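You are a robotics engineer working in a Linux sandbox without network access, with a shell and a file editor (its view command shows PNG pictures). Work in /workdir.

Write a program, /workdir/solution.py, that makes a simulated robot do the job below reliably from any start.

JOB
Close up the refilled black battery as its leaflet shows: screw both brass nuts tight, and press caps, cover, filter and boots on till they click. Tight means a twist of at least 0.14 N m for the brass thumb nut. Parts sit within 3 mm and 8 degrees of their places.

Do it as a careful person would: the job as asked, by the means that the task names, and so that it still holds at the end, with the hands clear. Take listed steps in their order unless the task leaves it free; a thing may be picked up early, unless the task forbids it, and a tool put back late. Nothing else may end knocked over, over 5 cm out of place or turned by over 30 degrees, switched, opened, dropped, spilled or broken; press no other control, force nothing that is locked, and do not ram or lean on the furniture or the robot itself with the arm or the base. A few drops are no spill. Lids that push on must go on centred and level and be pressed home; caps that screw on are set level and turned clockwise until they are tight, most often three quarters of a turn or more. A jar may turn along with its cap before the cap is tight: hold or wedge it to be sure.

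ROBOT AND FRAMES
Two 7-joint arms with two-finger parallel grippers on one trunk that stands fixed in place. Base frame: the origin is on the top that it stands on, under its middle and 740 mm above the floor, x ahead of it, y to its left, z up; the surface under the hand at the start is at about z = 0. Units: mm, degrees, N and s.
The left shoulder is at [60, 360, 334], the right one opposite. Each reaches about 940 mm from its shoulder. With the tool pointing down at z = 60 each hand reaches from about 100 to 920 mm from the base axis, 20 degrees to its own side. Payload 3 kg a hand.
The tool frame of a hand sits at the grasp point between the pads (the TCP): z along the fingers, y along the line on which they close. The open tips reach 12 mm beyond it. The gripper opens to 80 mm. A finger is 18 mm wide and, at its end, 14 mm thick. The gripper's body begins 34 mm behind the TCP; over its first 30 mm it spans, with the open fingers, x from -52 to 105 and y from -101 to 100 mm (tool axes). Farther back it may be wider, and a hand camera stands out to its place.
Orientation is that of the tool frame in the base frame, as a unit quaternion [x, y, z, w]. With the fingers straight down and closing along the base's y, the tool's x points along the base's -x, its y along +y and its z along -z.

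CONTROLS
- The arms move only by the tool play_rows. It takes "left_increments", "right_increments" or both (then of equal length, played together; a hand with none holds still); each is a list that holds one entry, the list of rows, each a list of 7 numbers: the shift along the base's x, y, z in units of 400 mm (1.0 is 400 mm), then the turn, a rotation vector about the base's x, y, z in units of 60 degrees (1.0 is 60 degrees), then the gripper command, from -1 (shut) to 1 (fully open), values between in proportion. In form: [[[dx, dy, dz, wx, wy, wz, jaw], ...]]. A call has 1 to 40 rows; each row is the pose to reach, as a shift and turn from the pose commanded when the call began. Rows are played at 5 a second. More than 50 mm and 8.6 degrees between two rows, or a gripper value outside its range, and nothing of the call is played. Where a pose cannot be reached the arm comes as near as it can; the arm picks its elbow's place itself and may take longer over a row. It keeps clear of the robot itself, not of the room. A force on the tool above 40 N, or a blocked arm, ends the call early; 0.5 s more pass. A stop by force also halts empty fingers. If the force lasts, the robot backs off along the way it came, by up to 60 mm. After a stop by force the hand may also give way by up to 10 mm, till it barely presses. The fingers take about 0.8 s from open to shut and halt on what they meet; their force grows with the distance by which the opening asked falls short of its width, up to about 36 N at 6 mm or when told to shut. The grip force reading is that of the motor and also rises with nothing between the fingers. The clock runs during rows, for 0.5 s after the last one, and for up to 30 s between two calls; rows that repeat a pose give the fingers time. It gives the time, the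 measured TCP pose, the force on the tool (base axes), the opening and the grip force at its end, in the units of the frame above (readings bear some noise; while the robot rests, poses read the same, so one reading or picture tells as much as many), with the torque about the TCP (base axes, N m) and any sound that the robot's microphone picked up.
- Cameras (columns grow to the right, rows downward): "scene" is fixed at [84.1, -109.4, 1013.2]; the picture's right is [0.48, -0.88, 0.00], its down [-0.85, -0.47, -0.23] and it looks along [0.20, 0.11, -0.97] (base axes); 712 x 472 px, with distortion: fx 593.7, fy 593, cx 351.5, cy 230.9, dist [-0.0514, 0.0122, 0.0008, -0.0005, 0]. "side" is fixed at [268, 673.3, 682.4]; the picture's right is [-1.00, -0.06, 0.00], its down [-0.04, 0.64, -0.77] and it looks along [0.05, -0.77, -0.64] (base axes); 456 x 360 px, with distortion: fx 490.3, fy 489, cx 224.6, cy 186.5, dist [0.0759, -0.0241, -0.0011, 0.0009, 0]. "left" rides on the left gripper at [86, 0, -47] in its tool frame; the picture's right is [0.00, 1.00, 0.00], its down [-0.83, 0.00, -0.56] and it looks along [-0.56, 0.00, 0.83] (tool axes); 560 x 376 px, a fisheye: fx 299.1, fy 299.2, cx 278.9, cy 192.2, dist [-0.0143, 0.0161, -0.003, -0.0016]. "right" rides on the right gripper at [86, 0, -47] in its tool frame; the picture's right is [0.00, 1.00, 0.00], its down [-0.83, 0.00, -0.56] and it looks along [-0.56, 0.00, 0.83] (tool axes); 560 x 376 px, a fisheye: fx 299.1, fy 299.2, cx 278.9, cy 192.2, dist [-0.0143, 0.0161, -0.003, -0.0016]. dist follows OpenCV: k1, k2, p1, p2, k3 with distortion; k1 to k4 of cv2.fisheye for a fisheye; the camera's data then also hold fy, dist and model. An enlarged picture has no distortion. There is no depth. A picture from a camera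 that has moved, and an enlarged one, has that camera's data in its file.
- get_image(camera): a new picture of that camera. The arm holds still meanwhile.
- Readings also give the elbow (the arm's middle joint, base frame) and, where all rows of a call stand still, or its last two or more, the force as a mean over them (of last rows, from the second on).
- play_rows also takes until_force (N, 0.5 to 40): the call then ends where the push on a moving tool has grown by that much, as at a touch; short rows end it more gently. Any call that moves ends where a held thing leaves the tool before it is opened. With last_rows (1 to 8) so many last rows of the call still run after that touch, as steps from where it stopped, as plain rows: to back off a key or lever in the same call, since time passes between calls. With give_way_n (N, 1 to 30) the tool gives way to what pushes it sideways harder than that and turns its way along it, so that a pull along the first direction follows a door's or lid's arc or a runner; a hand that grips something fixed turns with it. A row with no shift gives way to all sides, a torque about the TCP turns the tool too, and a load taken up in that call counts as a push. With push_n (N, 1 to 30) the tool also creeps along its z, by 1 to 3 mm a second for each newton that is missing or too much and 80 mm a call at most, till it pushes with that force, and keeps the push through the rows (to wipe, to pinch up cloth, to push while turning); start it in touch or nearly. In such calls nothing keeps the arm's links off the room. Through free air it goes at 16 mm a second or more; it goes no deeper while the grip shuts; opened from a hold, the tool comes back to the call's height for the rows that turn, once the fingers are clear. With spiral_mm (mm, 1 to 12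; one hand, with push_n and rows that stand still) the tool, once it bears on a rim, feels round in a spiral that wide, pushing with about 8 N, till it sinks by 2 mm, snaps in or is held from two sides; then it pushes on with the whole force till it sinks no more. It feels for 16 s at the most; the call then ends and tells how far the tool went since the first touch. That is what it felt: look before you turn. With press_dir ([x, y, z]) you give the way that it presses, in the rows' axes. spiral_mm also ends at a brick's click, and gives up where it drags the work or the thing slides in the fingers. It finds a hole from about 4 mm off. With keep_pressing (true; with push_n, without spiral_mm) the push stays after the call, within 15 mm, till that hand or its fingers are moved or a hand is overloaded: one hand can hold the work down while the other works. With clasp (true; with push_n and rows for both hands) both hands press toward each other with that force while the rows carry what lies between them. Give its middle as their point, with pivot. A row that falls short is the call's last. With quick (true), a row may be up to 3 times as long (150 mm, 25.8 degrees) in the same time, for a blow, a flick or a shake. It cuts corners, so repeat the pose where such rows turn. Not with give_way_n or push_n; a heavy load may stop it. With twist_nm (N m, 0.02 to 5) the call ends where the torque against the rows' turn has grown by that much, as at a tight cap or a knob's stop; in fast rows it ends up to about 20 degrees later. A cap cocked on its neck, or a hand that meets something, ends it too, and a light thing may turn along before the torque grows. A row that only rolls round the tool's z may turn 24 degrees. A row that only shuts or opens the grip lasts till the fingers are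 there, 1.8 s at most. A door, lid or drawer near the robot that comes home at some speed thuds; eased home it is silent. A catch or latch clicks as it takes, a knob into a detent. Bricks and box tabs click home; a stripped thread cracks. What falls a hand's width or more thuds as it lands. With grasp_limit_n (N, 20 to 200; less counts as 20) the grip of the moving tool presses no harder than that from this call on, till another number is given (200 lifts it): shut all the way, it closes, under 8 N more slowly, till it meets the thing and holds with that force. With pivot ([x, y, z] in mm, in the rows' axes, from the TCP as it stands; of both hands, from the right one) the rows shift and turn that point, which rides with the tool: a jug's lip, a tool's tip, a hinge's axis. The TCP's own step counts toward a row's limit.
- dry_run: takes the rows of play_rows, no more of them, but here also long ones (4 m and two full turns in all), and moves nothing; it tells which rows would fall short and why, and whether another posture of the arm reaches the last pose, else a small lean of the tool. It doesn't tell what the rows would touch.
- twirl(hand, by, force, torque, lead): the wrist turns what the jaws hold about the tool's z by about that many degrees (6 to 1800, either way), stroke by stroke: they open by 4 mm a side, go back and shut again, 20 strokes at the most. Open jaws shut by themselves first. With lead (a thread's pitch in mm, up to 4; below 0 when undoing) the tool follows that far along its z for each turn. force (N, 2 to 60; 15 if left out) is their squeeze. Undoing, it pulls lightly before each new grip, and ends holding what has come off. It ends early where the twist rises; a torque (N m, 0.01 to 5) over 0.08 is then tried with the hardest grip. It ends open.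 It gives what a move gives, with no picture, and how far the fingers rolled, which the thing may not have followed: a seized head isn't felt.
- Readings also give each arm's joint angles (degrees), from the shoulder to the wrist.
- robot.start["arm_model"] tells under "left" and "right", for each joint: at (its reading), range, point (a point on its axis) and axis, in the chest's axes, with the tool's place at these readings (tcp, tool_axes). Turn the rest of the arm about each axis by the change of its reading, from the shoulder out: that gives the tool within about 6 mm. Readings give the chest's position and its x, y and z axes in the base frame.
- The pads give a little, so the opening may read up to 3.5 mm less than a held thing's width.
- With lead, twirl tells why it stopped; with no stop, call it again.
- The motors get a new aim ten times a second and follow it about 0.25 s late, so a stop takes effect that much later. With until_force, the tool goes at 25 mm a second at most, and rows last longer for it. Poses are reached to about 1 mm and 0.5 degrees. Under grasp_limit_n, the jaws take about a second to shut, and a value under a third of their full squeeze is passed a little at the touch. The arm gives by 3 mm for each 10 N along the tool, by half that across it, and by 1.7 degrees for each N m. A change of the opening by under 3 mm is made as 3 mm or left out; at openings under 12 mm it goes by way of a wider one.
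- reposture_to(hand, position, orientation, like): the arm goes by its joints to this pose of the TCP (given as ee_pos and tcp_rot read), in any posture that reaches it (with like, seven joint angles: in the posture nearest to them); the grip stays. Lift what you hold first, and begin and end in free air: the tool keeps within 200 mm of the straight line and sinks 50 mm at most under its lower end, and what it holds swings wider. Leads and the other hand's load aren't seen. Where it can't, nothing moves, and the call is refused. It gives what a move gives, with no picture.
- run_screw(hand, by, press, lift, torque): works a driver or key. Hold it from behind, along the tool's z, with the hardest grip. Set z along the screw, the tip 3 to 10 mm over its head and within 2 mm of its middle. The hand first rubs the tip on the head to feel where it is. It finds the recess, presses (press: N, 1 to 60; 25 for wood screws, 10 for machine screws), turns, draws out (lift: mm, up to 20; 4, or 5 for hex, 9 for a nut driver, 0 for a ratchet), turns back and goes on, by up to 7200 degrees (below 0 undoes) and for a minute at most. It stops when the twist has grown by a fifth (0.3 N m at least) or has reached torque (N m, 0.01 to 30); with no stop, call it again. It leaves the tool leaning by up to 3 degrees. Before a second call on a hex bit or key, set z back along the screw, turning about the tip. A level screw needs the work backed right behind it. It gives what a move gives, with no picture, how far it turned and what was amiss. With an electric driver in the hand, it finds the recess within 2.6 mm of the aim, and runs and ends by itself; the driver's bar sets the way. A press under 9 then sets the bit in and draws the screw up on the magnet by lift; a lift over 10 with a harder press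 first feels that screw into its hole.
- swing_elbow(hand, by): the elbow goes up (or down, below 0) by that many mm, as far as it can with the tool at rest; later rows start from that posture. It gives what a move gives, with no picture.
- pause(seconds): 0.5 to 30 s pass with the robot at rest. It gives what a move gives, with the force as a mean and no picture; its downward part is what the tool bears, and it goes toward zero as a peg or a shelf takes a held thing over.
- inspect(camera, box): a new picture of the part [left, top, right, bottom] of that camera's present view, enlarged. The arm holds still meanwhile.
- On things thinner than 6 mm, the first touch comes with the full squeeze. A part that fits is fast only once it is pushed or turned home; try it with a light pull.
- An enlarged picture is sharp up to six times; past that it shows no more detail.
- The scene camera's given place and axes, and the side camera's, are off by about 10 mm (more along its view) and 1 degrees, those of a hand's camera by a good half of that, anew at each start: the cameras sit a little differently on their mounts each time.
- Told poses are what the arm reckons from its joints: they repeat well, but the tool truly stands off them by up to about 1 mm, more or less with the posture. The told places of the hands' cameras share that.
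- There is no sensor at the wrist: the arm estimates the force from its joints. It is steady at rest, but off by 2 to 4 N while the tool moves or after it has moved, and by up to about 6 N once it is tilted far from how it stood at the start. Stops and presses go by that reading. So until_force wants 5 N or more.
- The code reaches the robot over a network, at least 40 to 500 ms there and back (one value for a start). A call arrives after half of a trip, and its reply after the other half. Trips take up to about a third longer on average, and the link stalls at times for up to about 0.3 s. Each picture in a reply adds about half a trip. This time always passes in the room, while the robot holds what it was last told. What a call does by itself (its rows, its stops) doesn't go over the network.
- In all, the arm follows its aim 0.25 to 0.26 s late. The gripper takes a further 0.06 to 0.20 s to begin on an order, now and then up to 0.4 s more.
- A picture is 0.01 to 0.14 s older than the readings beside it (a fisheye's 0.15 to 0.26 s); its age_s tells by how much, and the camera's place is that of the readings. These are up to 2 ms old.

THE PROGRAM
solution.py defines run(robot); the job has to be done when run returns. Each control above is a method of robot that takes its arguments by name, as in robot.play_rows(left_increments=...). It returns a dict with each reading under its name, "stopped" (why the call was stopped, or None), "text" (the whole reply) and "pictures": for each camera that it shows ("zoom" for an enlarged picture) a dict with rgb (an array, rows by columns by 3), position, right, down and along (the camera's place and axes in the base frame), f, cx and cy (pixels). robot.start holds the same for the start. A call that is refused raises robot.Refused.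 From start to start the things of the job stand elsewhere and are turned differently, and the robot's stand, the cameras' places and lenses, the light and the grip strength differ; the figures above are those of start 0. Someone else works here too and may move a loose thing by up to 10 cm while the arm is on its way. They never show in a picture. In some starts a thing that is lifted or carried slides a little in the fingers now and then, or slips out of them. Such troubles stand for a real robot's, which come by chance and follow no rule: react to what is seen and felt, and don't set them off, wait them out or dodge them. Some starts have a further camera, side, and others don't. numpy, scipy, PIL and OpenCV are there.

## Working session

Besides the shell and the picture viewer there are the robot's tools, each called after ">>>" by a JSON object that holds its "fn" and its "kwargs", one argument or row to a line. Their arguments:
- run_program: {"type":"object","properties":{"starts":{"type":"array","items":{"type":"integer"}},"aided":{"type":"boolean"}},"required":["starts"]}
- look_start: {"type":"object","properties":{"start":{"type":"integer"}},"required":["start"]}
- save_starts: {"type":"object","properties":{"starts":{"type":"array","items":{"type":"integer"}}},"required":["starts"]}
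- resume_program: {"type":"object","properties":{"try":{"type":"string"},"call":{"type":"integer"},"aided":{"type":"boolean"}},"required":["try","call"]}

Start 0 reads:
t: 0.0
left_ee_pos: [501.8, 225.5, 338.3]
left_tcp_rot: [-0.002, 1.0, -0.001, 0.001]
left_ft_force: [0.0, 0.1, 0.0]
left_ft_torque: [0.0, -0.02, 0.0]
left_grip_width: 80.0
left_grip_force: 0.0
left_joint angles: [8.6, -15.1, 7.9, 134.2, 2.4, 60.7, 15.2]
left_elbow: [55.1, 349.0, 660.2]
right_ee_pos: [641.5, -204.0, 352.0]
right_tcp_rot: [0.0, 1.0, 0.0, 0.0]
right_ft_force: [0.0, 0.0, 0.1]
right_ft_torque: [-0.01, 0.01, -0.01]
right_grip_width: 80.0
right_grip_force: 0.0
right_joint angles: [10.4, 8.6, 4.9, 104.6, -0.8, 66.8, 15.5]
right_elbow: [184.9, -330.1, 634.0]
chest position: [0.0, -0.0, 334.2]
chest axes: [[1.0, 0.0, 0.0], [0.0, 1.0, 0.0], [0.0, 0.0, 1.0]]
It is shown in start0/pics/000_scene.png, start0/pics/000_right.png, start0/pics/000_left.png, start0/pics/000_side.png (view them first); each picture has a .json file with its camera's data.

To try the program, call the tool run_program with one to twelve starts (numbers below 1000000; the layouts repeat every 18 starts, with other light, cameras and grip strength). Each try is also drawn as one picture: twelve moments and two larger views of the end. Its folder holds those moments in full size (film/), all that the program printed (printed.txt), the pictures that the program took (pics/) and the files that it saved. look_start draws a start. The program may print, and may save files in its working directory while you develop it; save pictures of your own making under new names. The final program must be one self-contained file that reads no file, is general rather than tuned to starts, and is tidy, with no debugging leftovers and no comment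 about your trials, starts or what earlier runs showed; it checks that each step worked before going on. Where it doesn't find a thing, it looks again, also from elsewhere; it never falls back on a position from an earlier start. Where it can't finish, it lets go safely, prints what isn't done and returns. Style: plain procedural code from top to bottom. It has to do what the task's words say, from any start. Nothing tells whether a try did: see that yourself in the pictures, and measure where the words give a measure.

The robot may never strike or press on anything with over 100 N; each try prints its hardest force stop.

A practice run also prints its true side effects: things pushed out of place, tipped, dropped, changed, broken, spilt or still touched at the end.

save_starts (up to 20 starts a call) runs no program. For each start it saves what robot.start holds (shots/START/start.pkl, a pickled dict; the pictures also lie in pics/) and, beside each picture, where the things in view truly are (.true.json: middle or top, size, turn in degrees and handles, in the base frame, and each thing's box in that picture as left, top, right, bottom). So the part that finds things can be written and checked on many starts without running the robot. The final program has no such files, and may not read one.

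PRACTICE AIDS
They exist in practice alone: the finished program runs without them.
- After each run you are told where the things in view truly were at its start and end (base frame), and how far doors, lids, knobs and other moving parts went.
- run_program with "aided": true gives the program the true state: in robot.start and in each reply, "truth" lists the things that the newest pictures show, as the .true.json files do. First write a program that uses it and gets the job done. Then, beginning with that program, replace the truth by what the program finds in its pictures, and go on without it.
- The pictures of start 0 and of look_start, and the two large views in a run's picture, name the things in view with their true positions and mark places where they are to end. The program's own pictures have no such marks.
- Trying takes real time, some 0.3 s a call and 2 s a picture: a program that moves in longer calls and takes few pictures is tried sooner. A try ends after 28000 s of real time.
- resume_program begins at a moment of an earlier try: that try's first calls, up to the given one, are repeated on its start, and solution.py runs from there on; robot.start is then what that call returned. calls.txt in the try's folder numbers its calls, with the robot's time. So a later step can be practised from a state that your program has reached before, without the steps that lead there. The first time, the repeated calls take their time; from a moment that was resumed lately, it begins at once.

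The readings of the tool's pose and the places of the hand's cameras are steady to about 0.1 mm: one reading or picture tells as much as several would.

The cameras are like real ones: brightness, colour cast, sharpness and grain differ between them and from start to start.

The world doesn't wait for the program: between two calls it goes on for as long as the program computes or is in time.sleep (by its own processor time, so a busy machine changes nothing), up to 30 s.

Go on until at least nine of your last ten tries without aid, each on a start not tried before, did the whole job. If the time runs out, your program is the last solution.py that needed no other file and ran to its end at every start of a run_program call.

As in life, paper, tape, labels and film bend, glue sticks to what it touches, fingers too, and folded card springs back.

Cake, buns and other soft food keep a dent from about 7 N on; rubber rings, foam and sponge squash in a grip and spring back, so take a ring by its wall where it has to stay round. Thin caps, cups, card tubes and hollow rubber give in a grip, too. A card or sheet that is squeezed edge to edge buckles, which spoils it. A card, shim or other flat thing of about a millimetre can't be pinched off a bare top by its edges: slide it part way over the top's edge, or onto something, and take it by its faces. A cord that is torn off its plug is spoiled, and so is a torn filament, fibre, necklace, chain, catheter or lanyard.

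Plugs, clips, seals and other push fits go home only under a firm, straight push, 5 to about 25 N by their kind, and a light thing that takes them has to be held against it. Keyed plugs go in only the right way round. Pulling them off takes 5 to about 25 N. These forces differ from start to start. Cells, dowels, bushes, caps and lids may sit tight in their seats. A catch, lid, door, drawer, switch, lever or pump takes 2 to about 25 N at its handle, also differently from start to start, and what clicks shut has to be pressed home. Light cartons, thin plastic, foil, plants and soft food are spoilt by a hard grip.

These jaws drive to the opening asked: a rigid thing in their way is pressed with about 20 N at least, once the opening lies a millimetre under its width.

```bash
cd /workdir; ls -laR . | head -50; cat start0/pics/*.json
```

```text
.:
total 16
drwxr-xr-x  4 agent agent 4096 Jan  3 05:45 .
drwxr-xr-x 22 root  root  4096 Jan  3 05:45 ..
drwxr-xr-x  2 agent agent 4096 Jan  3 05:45 pics
drwxr-xr-x  3 agent agent 4096 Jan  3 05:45 start0

./pics:
total 8
drwxr-xr-x 2 agent agent 4096 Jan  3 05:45 .
drwxr-xr-x 4 agent agent 4096 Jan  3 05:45 ..

./start0:
total 12
drwxr-xr-x 3 agent agent 4096 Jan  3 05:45 .
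drwxr-xr-x 4 agent agent 4096 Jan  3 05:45 ..
drwxr-xr-x 2 agent agent 4096 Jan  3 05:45 pics

./start0/pics:
total 1412
drwxr-xr-x 2 agent agent   4096 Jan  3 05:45 .
drwxr-xr-x 3 agent agent   4096 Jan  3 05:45 ..
-rw-r--r-- 1 agent agent    268 Jan  1  1970 000_left.json
-rw-r--r-- 1 agent agent 308672 Jan  1  1970 000_left.png
-rw-r--r-- 1 agent agent    268 Jan  1  1970 000_right.json
-rw-r--r-- 1 agent agent 260751 Jan  1  1970 000_right.png
-rw-r--r-- 1 agent agent    274 Jan  1  1970 000_scene.json
-rw-r--r-- 1 agent agent 561122 Jan  1  1970 000_scene.png
-rw-r--r-- 1 agent agent    273 Jan  1  1970 000_side.json
-rw-r--r-- 1 agent agent 285061 Jan  1  1970 000_side.png
{"position": [416.4, 225.1, 385.2], "right": [-0.0042, 1.0, -0.0008], "down": [0.8258, 0.0038, 0.564], "along": [0.564, 0.0017, -0.8258], "f": 299.1, "cx": 278.9, "cy": 192.2, "fy": 299.2, "dist": [-0.0143, 0.0161, -0.003, -0.0016], "model": "fisheye", "age_s": 0.192}{"position": [555.2, -204.1, 398.8], "right": [-0.0001, 1.0, 0.0012], "down": [0.8271, -0.0006, 0.562], "along": [0.562, 0.001, -0.8271], "f": 299.1, "cx": 278.9, "cy": 192.2, "fy": 299.2, "dist": [-0.0143, 0.0161, -0.003, -0.0016], "model": "fisheye", "age_s": 0.204}{"position": [84.1, -109.4, 1013.2], "right": [0.482, -0.8762, 0.0], "down": [-0.8519, -0.4687, -0.2338], "along": [0.2049, 0.1127, -0.9723], "f": 593.7, "cx": 351.5, "cy": 230.9, "fy": 593.0, "dist": [-0.0514, 0.0122, 0.0008, -0.0005, 0], "model": "radial", "age_s": 0.114}{"position": [268.0, 673.3, 682.4], "right": [-0.998, -0.0637, 0.0], "down": [-0.0406, 0.636, -0.7706], "along": [0.0491, -0.7691, -0.6373], "f": 490.3, "cx": 224.6, "cy": 186.5, "fy": 489.0, "dist": [0.0759, -0.0241, -0.0011, 0.0009, 0], "model": "radial", "age_s": 0.127}
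```

View /workdir/start0/pics/000_scene.png

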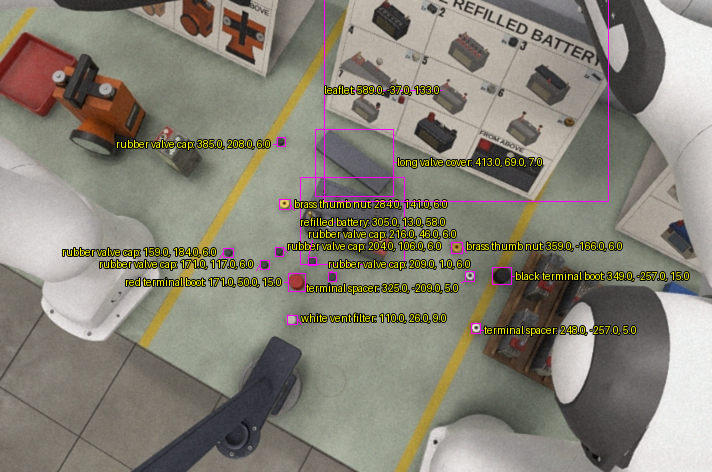

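View /workdir/start0/pics/000_right.png

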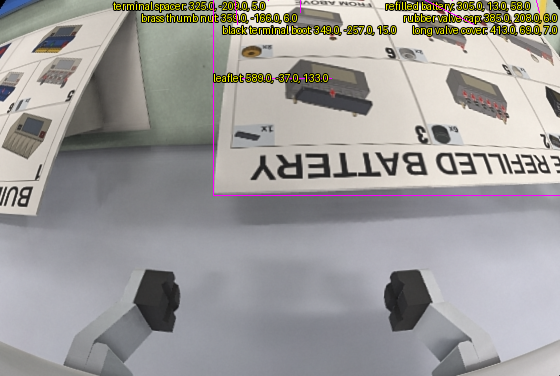

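View /workdir/start0/pics/000_left.png

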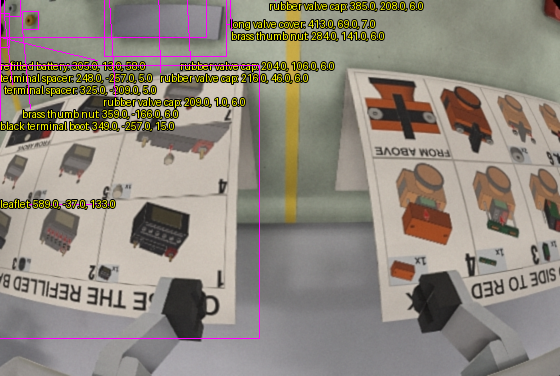

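View /workdir/start0/pics/000_side.png

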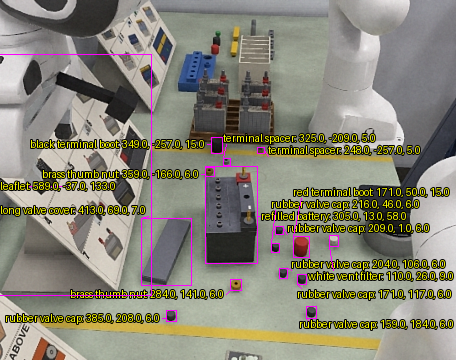

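>>> {"fn": "save_starts", "kwargs": {
  "starts": [0,1,2,3,4,5,6,7,8,9,10,11,12,13,14,15,16,17]
}}

```text
shots/0: start.pkl, pics/000_scene.true.json, pics/000_right.true.json, pics/000_left.true.json, pics/000_side.true.json
shots/1: start.pkl, pics/000_scene.true.json, pics/000_right.true.json, pics/000_left.true.json, pics/000_side.true.json
shots/2: start.pkl, pics/000_scene.true.json, pics/000_right.true.json, pics/000_left.true.json, pics/000_side.true.json
shots/3: start.pkl, pics/000_scene.true.json, pics/000_right.true.json, pics/000_left.true.json, pics/000_side.true.json
shots/4: start.pkl, pics/000_scene.true.json, pics/000_right.true.json, pics/000_left.true.json, pics/000_side.true.json
shots/5: start.pkl, pics/000_scene.true.json, pics/000_right.true.json, pics/000_left.true.json, pics/000_side.true.json
shots/6: start.pkl, pics/000_scene.true.json, pics/000_right.true.json, pics/000_left.true.json, pics/000_side.true.json
shots/7: start.pkl, pics/000_scene.true.json, pics/000_right.true.json, pics/000_left.true.json, pics/000_side.true.json
shots/8: start.pkl, pics/000_scene.true.json, pics/000_right.true.json, pics/000_left.true.json, pics/000_side.true.json
shots/9: start.pkl, pics/000_scene.true.json, pics/000_right.true.json, pics/000_left.true.json, pics/000_side.true.json
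shots/10: start.pkl, pics/000_scene.true.json, pics/000_right.true.json, pics/000_left.true.json, pics/000_side.true.json
shots/11: start.pkl, pics/000_scene.true.json, pics/000_right.true.json, pics/000_left.true.json, pics/000_side.true.json
shots/12: start.pkl, pics/000_scene.true.json, pics/000_right.true.json, pics/000_left.true.json, pics/000_side.true.json
shots/13: start.pkl, pics/000_scene.true.json, pics/000_right.true.json, pics/000_left.true.json, pics/000_side.true.json
shots/14: start.pkl, pics/000_scene.true.json, pics/000_right.true.json, pics/000_left.true.json, pics/000_side.true.json
shots/15: start.pkl, pics/000_scene.true.json, pics/000_right.true.json, pics/000_left.true.json, pics/000_side.true.json
shots/16: start.pkl, pics/000_scene.true.json, pics/000_right.true.json, pics/000_left.true.json, pics/000_side.true.json
shots/17: start.pkl, pics/000_scene.true.json, pics/000_right.true.json, pics/000_left.true.json, pics/000_side.true.json
```

```bash
cd /workdir; ls -R shots | head -40; cat shots/0/pics/*scene*.true.json; nproc; free -g; python3 -c "import cv2, scipy, numpy; print(cv2.__version__, scipy.__version__, numpy.__version__)"; pip list 2>/dev/null
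```

```text
shots:
0
1
10
11
12
13
14
15
16
17
2
3
4
5
6
7
8
9

shots/0:
pics
start.pkl

shots/0/pics:
000_left.json
000_left.png
000_left.true.json
000_right.json
000_right.png
000_right.true.json
000_scene.json
000_scene.png
000_scene.true.json
000_side.json
000_side.png
000_side.true.json

shots/1:
pics
{"time_s": 0.0, "things": [{"name": "refilled battery", "centre": [305.0, 13.0, 58.0], "size": [150.0, 87.0, 115.0], "yaw": 96.0, "tilt": 0, "foot_top_z": [0.0, 115.0], "box": [300, 177, 404, 264]}, {"name": "terminal spacer", "centre": [248.0, -257.0, 5.0], "size": [14.0, 14.0, 9.0], "yaw": -154.0, "tilt": 0, "foot_top_z": [0.0, 9.0], "box": [471, 323, 480, 333]}, {"name": "terminal spacer", "centre": [325.0, -209.0, 5.0], "size": [14.0, 14.0, 9.0], "yaw": -71.0, "tilt": 0, "foot_top_z": [0.0, 9.0], "box": [465, 271, 474, 281]}, {"name": "rubber valve cap", "centre": [385.0, 208.0, 6.0], "size": [14.0, 14.0, 11.0], "yaw": 132.0, "tilt": 0, "foot_top_z": [0.0, 11.0], "box": [277, 137, 285, 146]}, {"name": "rubber valve cap", "centre": [204.0, 106.0, 6.0], "size": [14.0, 14.0, 11.0], "yaw": -94.0, "tilt": 0, "foot_top_z": [0.0, 11.0], "box": [275, 247, 283, 256]}, {"name": "rubber valve cap", "centre": [209.0, 1.0, 6.0], "size": [14.0, 14.0, 11.0], "yaw": 18.0, "tilt": 0, "foot_top_z": [0.0, 11.0], "box": [328, 272, 336, 281]}, {"name": "rubber valve cap", "centre": [216.0, 46.0, 6.0], "size": [14.0, 14.0, 11.0], "yaw": 117.0, "tilt": 0, "foot_top_z": [0.0, 11.0], "box": [308, 257, 316, 265]}, {"name": "rubber valve cap", "centre": [171.0, 117.0, 6.0], "size": [14.0, 14.0, 11.0], "yaw": -31.0, "tilt": 0, "foot_top_z": [0.0, 11.0], "box": [260, 260, 269, 269]}, {"name": "rubber valve cap", "centre": [159.0, 184.0, 6.0], "size": [14.0, 14.0, 11.0], "yaw": -177.0, "tilt":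 0, "foot_top_z": [0.0, 11.0], "box": [223, 248, 233, 257]}, {"name": "long valve cover", "centre": [413.0, 69.0, 7.0], "size": [147.0, 44.0, 15.0], "yaw": -100.0, "tilt": 0, "foot_top_z": [0.0, 15.0], "box": [315, 129, 393, 196]}, {"name": "white vent filter", "centre": [110.0, 26.0, 9.0], "size": [16.0, 16.0, 18.0], "yaw": -26.0, "tilt": 0, "foot_top_z": [0.0, 18.0], "box": [287, 315, 297, 324]}, {"name": "brass thumb nut", "centre": [284.0, 141.0, 6.0], "size": [18.0, 18.0, 11.0], "yaw": 70.0, "tilt": 0, "foot_top_z": [0.0, 11.0], "box": [279, 199, 290, 209]}, {"name": "brass thumb nut", "centre": [359.0, -166.0, 6.0], "size": [18.0, 18.0, 11.0], "yaw": -42.0, "tilt": 0, "foot_top_z": [0.0, 11.0], "box": [451, 242, 462, 253]}, {"name": "red terminal boot", "centre": [171.0, 50.0, 15.0], "size": [26.0, 26.0, 29.0], "yaw": 145.0, "tilt": 0, "foot_top_z": [0.0, 29.0], "box": [288, 273, 305, 291]}, {"name": "black terminal boot", "centre": [349.0, -257.0, 15.0], "size": [26.0, 26.0, 29.0], "yaw": -1.0, "tilt": 0, "foot_top_z": [0.0, 29.0], "box": [492, 267, 511, 284]}, {"name": "leaflet", "centre": [589.0, -37.0, 133.0], "size": [420.0, 193.0, 265.0], "yaw": -87.0, "tilt": 0, "foot_top_z": [0.0, 265.0], "box": [324, -16, 608, 201]}]}2
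               total        used        free      shared  buff/cache   available
Mem:               3           0           3           0           0           3
Swap:              0           0           0
4.12.0 1.16.1 2.3.5
```

```bash
cd /workdir; cat > t0.py <<'E'
import json,pickle,glob
import numpy as np
from PIL import Image
for s in range(18):
    d=pickle.load(open(f'shots/{s}/start.pkl','rb'))
    t=json.load(open(f'shots/{s}/pics/000_scene.true.json'))
    print('==',s,list(d['pictures']),d['left_ee_pos'],d['right_ee_pos'],d['chest position'], d['pictures']['scene']['position'], d['pictures']['scene']['rgb'].shape,d['pictures']['left']['rgb'].shape,d['pictures']['left']['f'])
    print('; '.join(f"{x['name'].split()[-1] if 'boot' not in x['name'] else x['name'].split()[0]} {x['centre'][0]:.0f},{x['centre'][1]:.0f}"+(f" y{x['yaw']:.0f} {x['size']}" if x['size'][0]>40 else '')+(f" T{x['tilt']}" if x['tilt'] else '') for x in t['things']))
d=pickle.load(open(f'shots/0/start.pkl','rb'))
for k,v in d.items():
    if k!='pictures': print(k,v)
for k,v in d['pictures'].items(): print(k,{a:b for a,b in v.items() if a!='rgb'})
ims=[]
for s in range(18):
    d=pickle.load(open(f'shots/{s}/start.pkl','rb'))
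    ims.append(Image.fromarray(d['pictures']['scene']['rgb']))
for k in range(3):
    W=Image.new('RGB',(712*2,480*3))
    for i in range(6): W.paste(ims[k*6+i],(712*(i%2),480*(i//2)))
    W.save(f'pics/sc{k}.png')
E
python3 t0.py
```

```text
== 0 ['scene', 'right', 'left', 'side'] [501.8, 225.5, 338.3] [641.5, -204.0, 352.0] [0.0, -0.0, 334.2] [  84.1 -109.4 1013.2] (472, 712, 3) (376, 560, 3) 299.1
battery 305,13 y96 [150.0, 87.0, 115.0]; spacer 248,-257; spacer 325,-209; cap 385,208; cap 204,106; cap 209,1; cap 216,46; cap 171,117; cap 159,184; cover 413,69 y-100 [147.0, 44.0, 15.0]; filter 110,26; nut 284,141; nut 359,-166; red 171,50; black 349,-257; leaflet 589,-37 y-87 [420.0, 193.0, 265.0]
== 1 ['scene', 'right', 'left', 'side'] [586.2, 289.6, 296.3] [541.9, -139.9, 319.7] [-0.1, 0.1, 334.0] [  23.7  -54.3 1067.4] (472, 712, 3) (376, 560, 3) 299.1
battery 228,-80 y-85 [150.0, 87.0, 115.0]; spacer 120,-168; spacer 91,0; cap 198,122; cap 440,117; cap 307,-129; cap 142,131; cap 309,-69; cap 60,-56; cover 319,234 y-80 [147.0, 44.0, 15.0]; filter 259,57; nut 141,-66; nut 297,-205; red 21,-100; black 334,-292; leaflet 555,-145 y-87 [420.0, 193.0, 265.0]
== 2 ['scene', 'right', 'left', 'side'] [515.3, -32.0, 284.0] [573.4, -360.0, 283.5] [-0.0, -0.0, 334.0] [472.  499.9 830.5] (472, 712, 3) (376, 560, 3) 299.1
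battery 152,-78 y154 [150.0, 87.0, 115.0]; spacer 186,66; spacer 340,-122; cap 245,35; cap 226,-178; cap 369,-70; cap -3,-198; cap 382,16; cap 355,-238; cover 331,77 y-90 [147.0, 44.0, 15.0]; filter 186,-298; nut 290,-259; nut 158,-250; red 243,-244; black 375,-293; leaflet 553,-54 y-86 [420.0, 193.0, 265.0]
== 3 ['scene', 'right', 'left', 'side'] [557.8, 226.8, 325.9] [501.0, -329.8, 367.6] [-0.1, -0.1, 334.0] [320.2 746.6 635.2] (472, 712, 3) (376, 560, 3) 299.1
battery 214,-45 y114 [150.0, 87.0, 115.0]; spacer 114,-65; spacer 94,-113; cap 383,111; cap 410,-43; cap 154,152; cap 60,-214; cap 276,-201; cap 384,-78; cover 237,161 y-96 [147.0, 44.0, 15.0]; filter 364,-173; nut 333,-303; nut 329,-111; red 320,-46; black 114,-205; leaflet 544,-167 y-91 [420.0, 193.0, 265.0]
== 4 ['scene', 'right', 'left', 'side'] [531.9, 218.8, 377.3] [523.3, -203.6, 368.7] [-0.0, 0.0, 334.2] [ 172.4 -597.2  792.9] (472, 712, 3) (376, 560, 3) 299.1
battery 261,-30 y-101 [150.0, 87.0, 115.0]; spacer 358,87; spacer 149,8; cap 398,0; cap 352,181; cap 398,55; cap 254,138; cap 210,184; cap 241,261; cover 126,198 y89 [147.0, 44.0, 15.0]; filter 432,18; nut 348,-47; nut 352,-185; red 130,-148; black 403,-64; leaflet 611,-10 y-83 [420.0, 193.0, 265.0]
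== 5 ['scene', 'right', 'left', 'side'] [534.5, 107.3, 324.2] [475.8, -294.4, 298.4] [0.0, -0.1, 334.0] [-36.3 -31.8 962.5] (472, 712, 3) (376, 560, 3) 299.1
battery 344,-103 y-1 [150.0, 87.0, 115.0]; spacer 321,-319; spacer 236,-38; cap 289,164; cap 100,-98; cap 311,115; cap 280,-217; cap 114,-9; cap 121,-56; cover 401,71 y-107 [147.0, 44.0, 15.0]; filter 295,-254; nut 245,-312; nut 420,-312; red 53,-148; black 373,-207; leaflet 612,-217 y-86 [420.0, 193.0, 265.0]
== 6 ['scene', 'right', 'left', 'side'] [552.2, 153.7, 371.1] [568.9, -247.4, 306.2] [-0.2, -0.0, 334.1] [ 366.3 -712.4  643.2] (472, 712, 3) (376, 560, 3) 299.1
battery 323,9 y94 [150.0, 87.0, 115.0]; spacer 220,103; spacer 414,48; cap 185,-53; cap 258,188; cap 414,-19; cap 349,-125; cap 260,229; cap 226,184; cover 405,200 y-98 [147.0, 44.0, 15.0]; filter 146,-130; nut 462,88; nut 235,-168; red 171,-4; black 226,-28; leaflet 609,-69 y-84 [420.0, 193.0, 265.0]
== 7 ['scene', 'right', 'left', 'side'] [523.9, 452.1, 352.1] [579.4, -59.5, 334.1] [0.0, -0.1, 334.0] [  98.5  126.8 1078.2] (472, 712, 3) (376, 560, 3) 299.1
battery 170,28 y-24 [150.0, 87.0, 115.0]; spacer 133,134; spacer 264,-196; cap 397,-68; cap 220,271; cap 62,175; cap 304,201; cap 327,28; cap 331,-23; cover 407,229 y-110 [147.0, 44.0, 15.0]; filter 186,-112; nut 470,-202; nut 328,159; red 343,-129; black 289,-141; leaflet 621,46 y-89 [420.0, 193.0, 265.0]
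== 8 ['scene', 'right', 'left', 'side'] [374.2, 531.4, 369.5] [596.8, 17.1, 309.6] [-0.1, 0.0, 334.0] [ 546.8 -388.1  735.3] (472, 712, 3) (376, 560, 3) 299.1
battery 56,160 y-121 [150.0, 87.0, 115.0]; spacer 288,265; spacer 342,361; cap 336,104; cap 165,442; cap 73,517; cap 284,332; cap 214,104; cap 221,342; cover 253,472 y90 [147.0, 44.0, 15.0]; filter 224,300; nut 340,402; nut 325,8; red 382,122; black 117,24; leaflet 539,177 y-91 [420.0, 193.0, 265.0]
== 9 ['scene', 'right', 'left', 'side'] [422.0, 535.0, 360.9] [481.3, 60.6, 367.2] [-0.0, 0.0, 334.1] [  56.9  193.2 1070.7] (472, 712, 3) (376, 560, 3) 299.1
battery 269,-34 y5 [150.0, 87.0, 115.0]; spacer 204,49; spacer 132,-101; cap 203,264; cap 264,326; cap 261,208; cap 385,139; cap 72,130; cap 393,69; cover 421,251 y-77 [147.0, 44.0, 15.0]; filter 439,-20; nut 268,77; nut 181,206; red 309,186; black 128,4; nut 287,568
== 10 ['scene', 'right', 'left', 'side'] [473.9, 228.6, 371.9] [508.4, -246.3, 297.4] [0.0, -0.1, 334.0] [ 328.4 -735.8  597. ] (472, 712, 3) (376, 560, 3) 299.1
battery 271,-16 y-93 [150.0, 87.0, 115.0]; spacer 362,-16; spacer 389,-154; cap 283,-156; cap 451,-34; cap 313,228; cap 166,78; cap 177,-6; cap 49,149; cover 429,80 y107 [147.0, 44.0, 15.0]; filter 228,-161; nut 88,-108; nut 376,-56; red 253,-251; black 451,-142; pack 371,-316
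== 11 ['scene', 'right', 'left', 'side'] [492.1, 177.1, 336.8] [592.0, -209.4, 277.2] [0.0, -0.1, 334.1] [ 382.7 -653.6  750.2] (472, 712, 3) (376, 560, 3) 299.1
battery 332,-65 y178 [150.0, 87.0, 115.0]; spacer 202,-110; spacer 510,-245; cap 261,-155; cap 196,9; cap 119,-97; cap 146,253; cap 220,192; cap 180,145; cover 394,73 y-180 [147.0, 44.0, 15.0]; filter 252,145; nut 265,63; nut 88,-45; red 436,137; black 208,-155; leaflet 587,15 y-91 [420.0, 193.0, 265.0]
== 12 ['scene', 'right', 'left', 'side'] [545.5, 365.6, 342.7] [663.0, -200.4, 328.5] [0.1, 0.0, 333.8] [ 201.8  -47.4 1038.6] (472, 712, 3) (376, 560, 3) 299.1
battery 296,-20 y-92 [150.0, 87.0, 115.0]; spacer 218,36; spacer 244,-139; cap 371,47; cap 464,-15; cap 214,-55; cap 445,79; cap 311,268; cap 213,261; cover 294,168 y-135 [147.0, 44.0, 15.0]; filter 446,-203; nut 372,-10; nut 426,-22; red 412,162; black 182,139; leaflet 600,-103 y-94 [420.0, 193.0, 265.0]
== 13 ['scene', 'right', 'left', 'side'] [629.0, 208.4, 355.8] [563.0, -301.6, 300.5] [0.0, 0.1, 334.1] [-99.5  -4.5 872.6] (472, 712, 3) (376, 560, 3) 299.1
battery 301,-123 y8 [150.0, 87.0, 115.0]; spacer 233,101; spacer 193,-184; cap 237,141; cap 407,138; cap 143,68; cap 397,179; cap 278,236; cap 43,75; cover 385,36 y-94 [147.0, 44.0, 15.0]; filter 374,-254; nut 424,-231; nut 316,-246; red 282,36; black 287,-39; pack 371,-316
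== 14 ['scene', 'right', 'left', 'side'] [530.6, 333.0, 296.8] [576.5, -88.5, 324.9] [0.1, 0.0, 334.0] [ 82.9 283.7 966.3] (472, 712, 3) (376, 560, 3) 299.1
battery 298,-20 y-90 [150.0, 87.0, 115.0]; spacer 219,86; spacer 399,-194; cap 269,164; cap 236,239; cap 408,25; cap 218,131; cap 249,-143; cap 435,171; cover 365,205 y77 [147.0, 44.0, 15.0]; filter 168,-90; nut 385,99; nut 189,-175; red 295,-180; black 418,-137; leaflet 602,-21 y-89 [420.0, 193.0, 265.0]
== 15 ['scene', 'right', 'left', 'side'] [585.9, 135.1, 346.6] [483.1, -316.8, 337.3] [-0.0, -0.1, 333.9] [  80.5 -150.3 1047.2] (472, 712, 3) (376, 560, 3) 299.1
battery 136,115 y16 [150.0, 87.0, 115.0]; spacer 421,-192; spacer 238,-321; cap 474,-46; cap 245,-265; cap 465,-162; cap 379,-232; cap 273,85; cap 180,6; cover 374,131 y-64 [147.0, 44.0, 15.0]; filter 255,-127; nut 88,-97; nut 310,-332; red 355,-53; black 425,-233; pack 371,-416
== 16 ['scene', 'right', 'left', 'side'] [587.1, 266.7, 306.7] [480.4, -204.2, 306.0] [-0.1, -0.1, 334.0] [445.1 622.7 812.7] (472, 712, 3) (376, 560, 3) 299.1
battery 292,-64 y90 [150.0, 87.0, 115.0]; spacer 431,-211; spacer 201,-139; cap 91,160; cap 237,158; cap 178,141; cap 135,-106; cap 179,-97; cap 386,85; cover 441,39 y85 [147.0, 44.0, 15.0]; filter 282,-276; nut 80,-242; nut 309,42; red 367,-183; black 207,-200; leaflet 604,-95 y-89 [420.0, 193.0, 265.0]
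== 17 ['scene', 'right', 'left', 'side'] [571.9, 291.6, 372.8] [524.4, -144.9, 318.9] [-0.1, 0.0, 334.0] [ 303.  -734.8  684.4] (472, 712, 3) (376, 560, 3) 299.1
battery 274,-55 y98 [150.0, 87.0, 115.0]; spacer 390,-121; spacer 432,-242; cap 168,148; cap 216,97; cap 267,238; cap 215,225; cap 148,4; cap 194,-144; cover 369,184 y-79 [147.0, 44.0, 15.0]; filter 317,-249; nut 366,-84; nut 394,-238; red 324,-201; black 94,-46; leaflet 604,64 y-86 [420.0, 193.0, 265.0]
stopped None
text t: 0.0
left_ee_pos: [501.8, 225.5, 338.3]
left_tcp_rot: [-0.002, 1.0, -0.001, 0.001]
left_ft_force: [0.0, 0.1, 0.0]
left_ft_torque: [0.0, -0.02, 0.0]
left_grip_width: 80.0
left_grip_force: 0.0
left_joint angles: [8.6, -15.1, 7.9, 134.2, 2.4, 60.7, 15.2]
left_elbow: [55.1, 349.0, 660.2]
right_ee_pos: [641.5, -204.0, 352.0]
right_tcp_rot: [0.0, 1.0, 0.0, 0.0]
right_ft_force: [0.0, 0.0, 0.1]
right_ft_torque: [-0.01, 0.01, -0.01]
right_grip_width: 80.0
right_grip_force: 0.0
right_joint angles: [10.4, 8.6, 4.9, 104.6, -0.8, 66.8, 15.5]
right_elbow: [184.9, -330.1, 634.0]
chest position: [0.0, -0.0, 334.2]
chest axes: [[1.0, 0.0, 0.0], [0.0, 1.0, 0.0], [0.0, 0.0, 1.0]]
t 0.0
left_ee_pos [501.8, 225.5, 338.3]
left_tcp_rot [-0.002, 1.0, -0.001, 0.001]
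left_ft_force [0.0, 0.1, 0.0]
left_ft_torque [0.0, -0.02, 0.0]
left_grip_width 80.0
left_grip_force 0.0
left_joint angles [8.6, -15.1, 7.9, 134.2, 2.4, 60.7, 15.2]
left_elbow [55.1, 349.0, 660.2]
right_ee_pos [641.5, -204.0, 352.0]
right_tcp_rot [0.0, 1.0, 0.0, 0.0]
right_ft_force [0.0, 0.0, 0.1]
right_ft_torque [-0.01, 0.01, -0.01]
right_grip_width 80.0
right_grip_force 0.0
right_joint angles [10.4, 8.6, 4.9, 104.6, -0.8, 66.8, 15.5]
right_elbow [184.9, -330.1, 634.0]
chest position [0.0, -0.0, 334.2]
chest axes [[1.0, 0.0, 0.0], [0.0, 1.0, 0.0], [0.0, 0.0, 1.0]]
arm_model {'left': {'at': [8.6, -15.14, 7.87, 134.21, 2.43, 60.66, 15.24], 'range': [[-164.0, 164.0], [-99.0, 99.0], [-164.0, 164.0], [6.0, 174.0], [-164.0, 164.0], [-33.0, 179.0], [-209.0, 119.0]], 'point': [[60.0, 360.0, 0.0], [60.0, 360.0, 0.0], [-21.6, 372.3, 305.1], [54.7, 349.4, 326.4], [416.4, 248.6, 211.1], [416.4, 248.6, 211.1], [501.6, 225.6, 104.3]], 'axis': [[0.0, 0.0, -1.0], [0.1495, 0.9888, 0.0], [0.2582, -0.039, -0.9653], [0.2787, 0.9597, 0.0358], [-0.843, 0.2267, 0.4878], [0.259, 0.9659, -0.0013], [-0.0022, 0.0019, 1.0]], 'slides': [False, False, False, False, False, False, False], 'tcp': [501.9, 225.4, 4.3], 'tool_axes': [[-1.0, -0.0041, -0.0022], [-0.0041, 1.0, -0.0019], [0.0022, -0.0019, -1.0]]}, 'right': {'at': [10.41, 8.56, 4.88, 104.65, -0.77, 66.81, 15.52], 'range': [[-164.0, 164.0], [-99.0, 99.0], [-164.0, 164.0], [6.0, 174.0], [-164.0, 164.0], [-33.0, 179.0], [-209.0, 119.0]], 'point': [[60.0, -360.0, 0.0], [60.0, -360.0, 0.0], [106.3, -351.5, 312.5], [185.0, -329.9, 300.3], [556.6, -227.7, 224.9], [556.6, -227.7, 224.9], [641.4, -204.1, 118.0]], 'axis': [[0.0, 0.0, 1.0], [-0.1806, 0.9835, 0.0], [0.1465, 0.0269, 0.9889], [-0.2627, 0.9648, 0.0127], [0.8856, 0.2463, -0.3936], [-0.2679, 0.9635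, 0.0002], [0.0, 0.0003, -1.0]], 'slides': [False, False, False, False, False, False, False], 'tcp': [641.4, -204.1, 18.0], 'tool_axes': [[-1.0, -0.0003, 0.0], [-0.0003, 1.0, 0.0003], [0.0, 0.0003, -1.0]]}}
scene {'position': array([  84.1, -109.4, 1013.2]), 'right': array([ 0.482 , -0.8762,  0.    ]), 'down': array([-0.8519, -0.4687, -0.2338]), 'along': array([ 0.2049,  0.1127, -0.9723]), 'f': 593.7, 'cx': 351.5, 'cy': 230.9, 'fy': 593.0, 'dist': array([-0.0514,  0.0122,  0.0008, -0.0005,  0.    ]), 'model': 'radial', 'age_s': 0.114}
right {'position': array([ 555.2, -204.1,  398.8]), 'right': array([-1.0e-04,  1.0e+00,  1.2e-03]), 'down': array([ 8.271e-01, -6.000e-04,  5.620e-01]), 'along': array([ 0.562 ,  0.001 , -0.8271]), 'f': 299.1, 'cx': 278.9, 'cy': 192.2, 'fy': 299.2, 'dist': array([-0.0143,  0.0161, -0.003 , -0.0016]), 'model': 'fisheye', 'age_s': 0.204}
left {'position': array([416.4, 225.1, 385.2]), 'right': array([-4.2e-03,  1.0e+00, -8.0e-04]), 'down': array([0.8258, 0.0038, 0.564 ]), 'along': array([ 0.564 ,  0.0017, -0.8258]), 'f': 299.1, 'cx': 278.9, 'cy': 192.2, 'fy': 299.2, 'dist': array([-0.0143,  0.0161, -0.003 , -0.0016]), 'model': 'fisheye', 'age_s': 0.192}
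side {'position': array([268. , 673.3, 682.4]), 'right': array([-0.998 , -0.0637,  0.    ]), 'down': array([-0.0406,  0.636 , -0.7706]), 'along': array([ 0.0491, -0.7691, -0.6373]), 'f': 490.3, 'cx': 224.6, 'cy': 186.5, 'fy': 489.0, 'dist': array([ 0.0759, -0.0241, -0.0011,  0.0009,  0.    ]), 'model': 'radial', 'age_s': 0.127}
```

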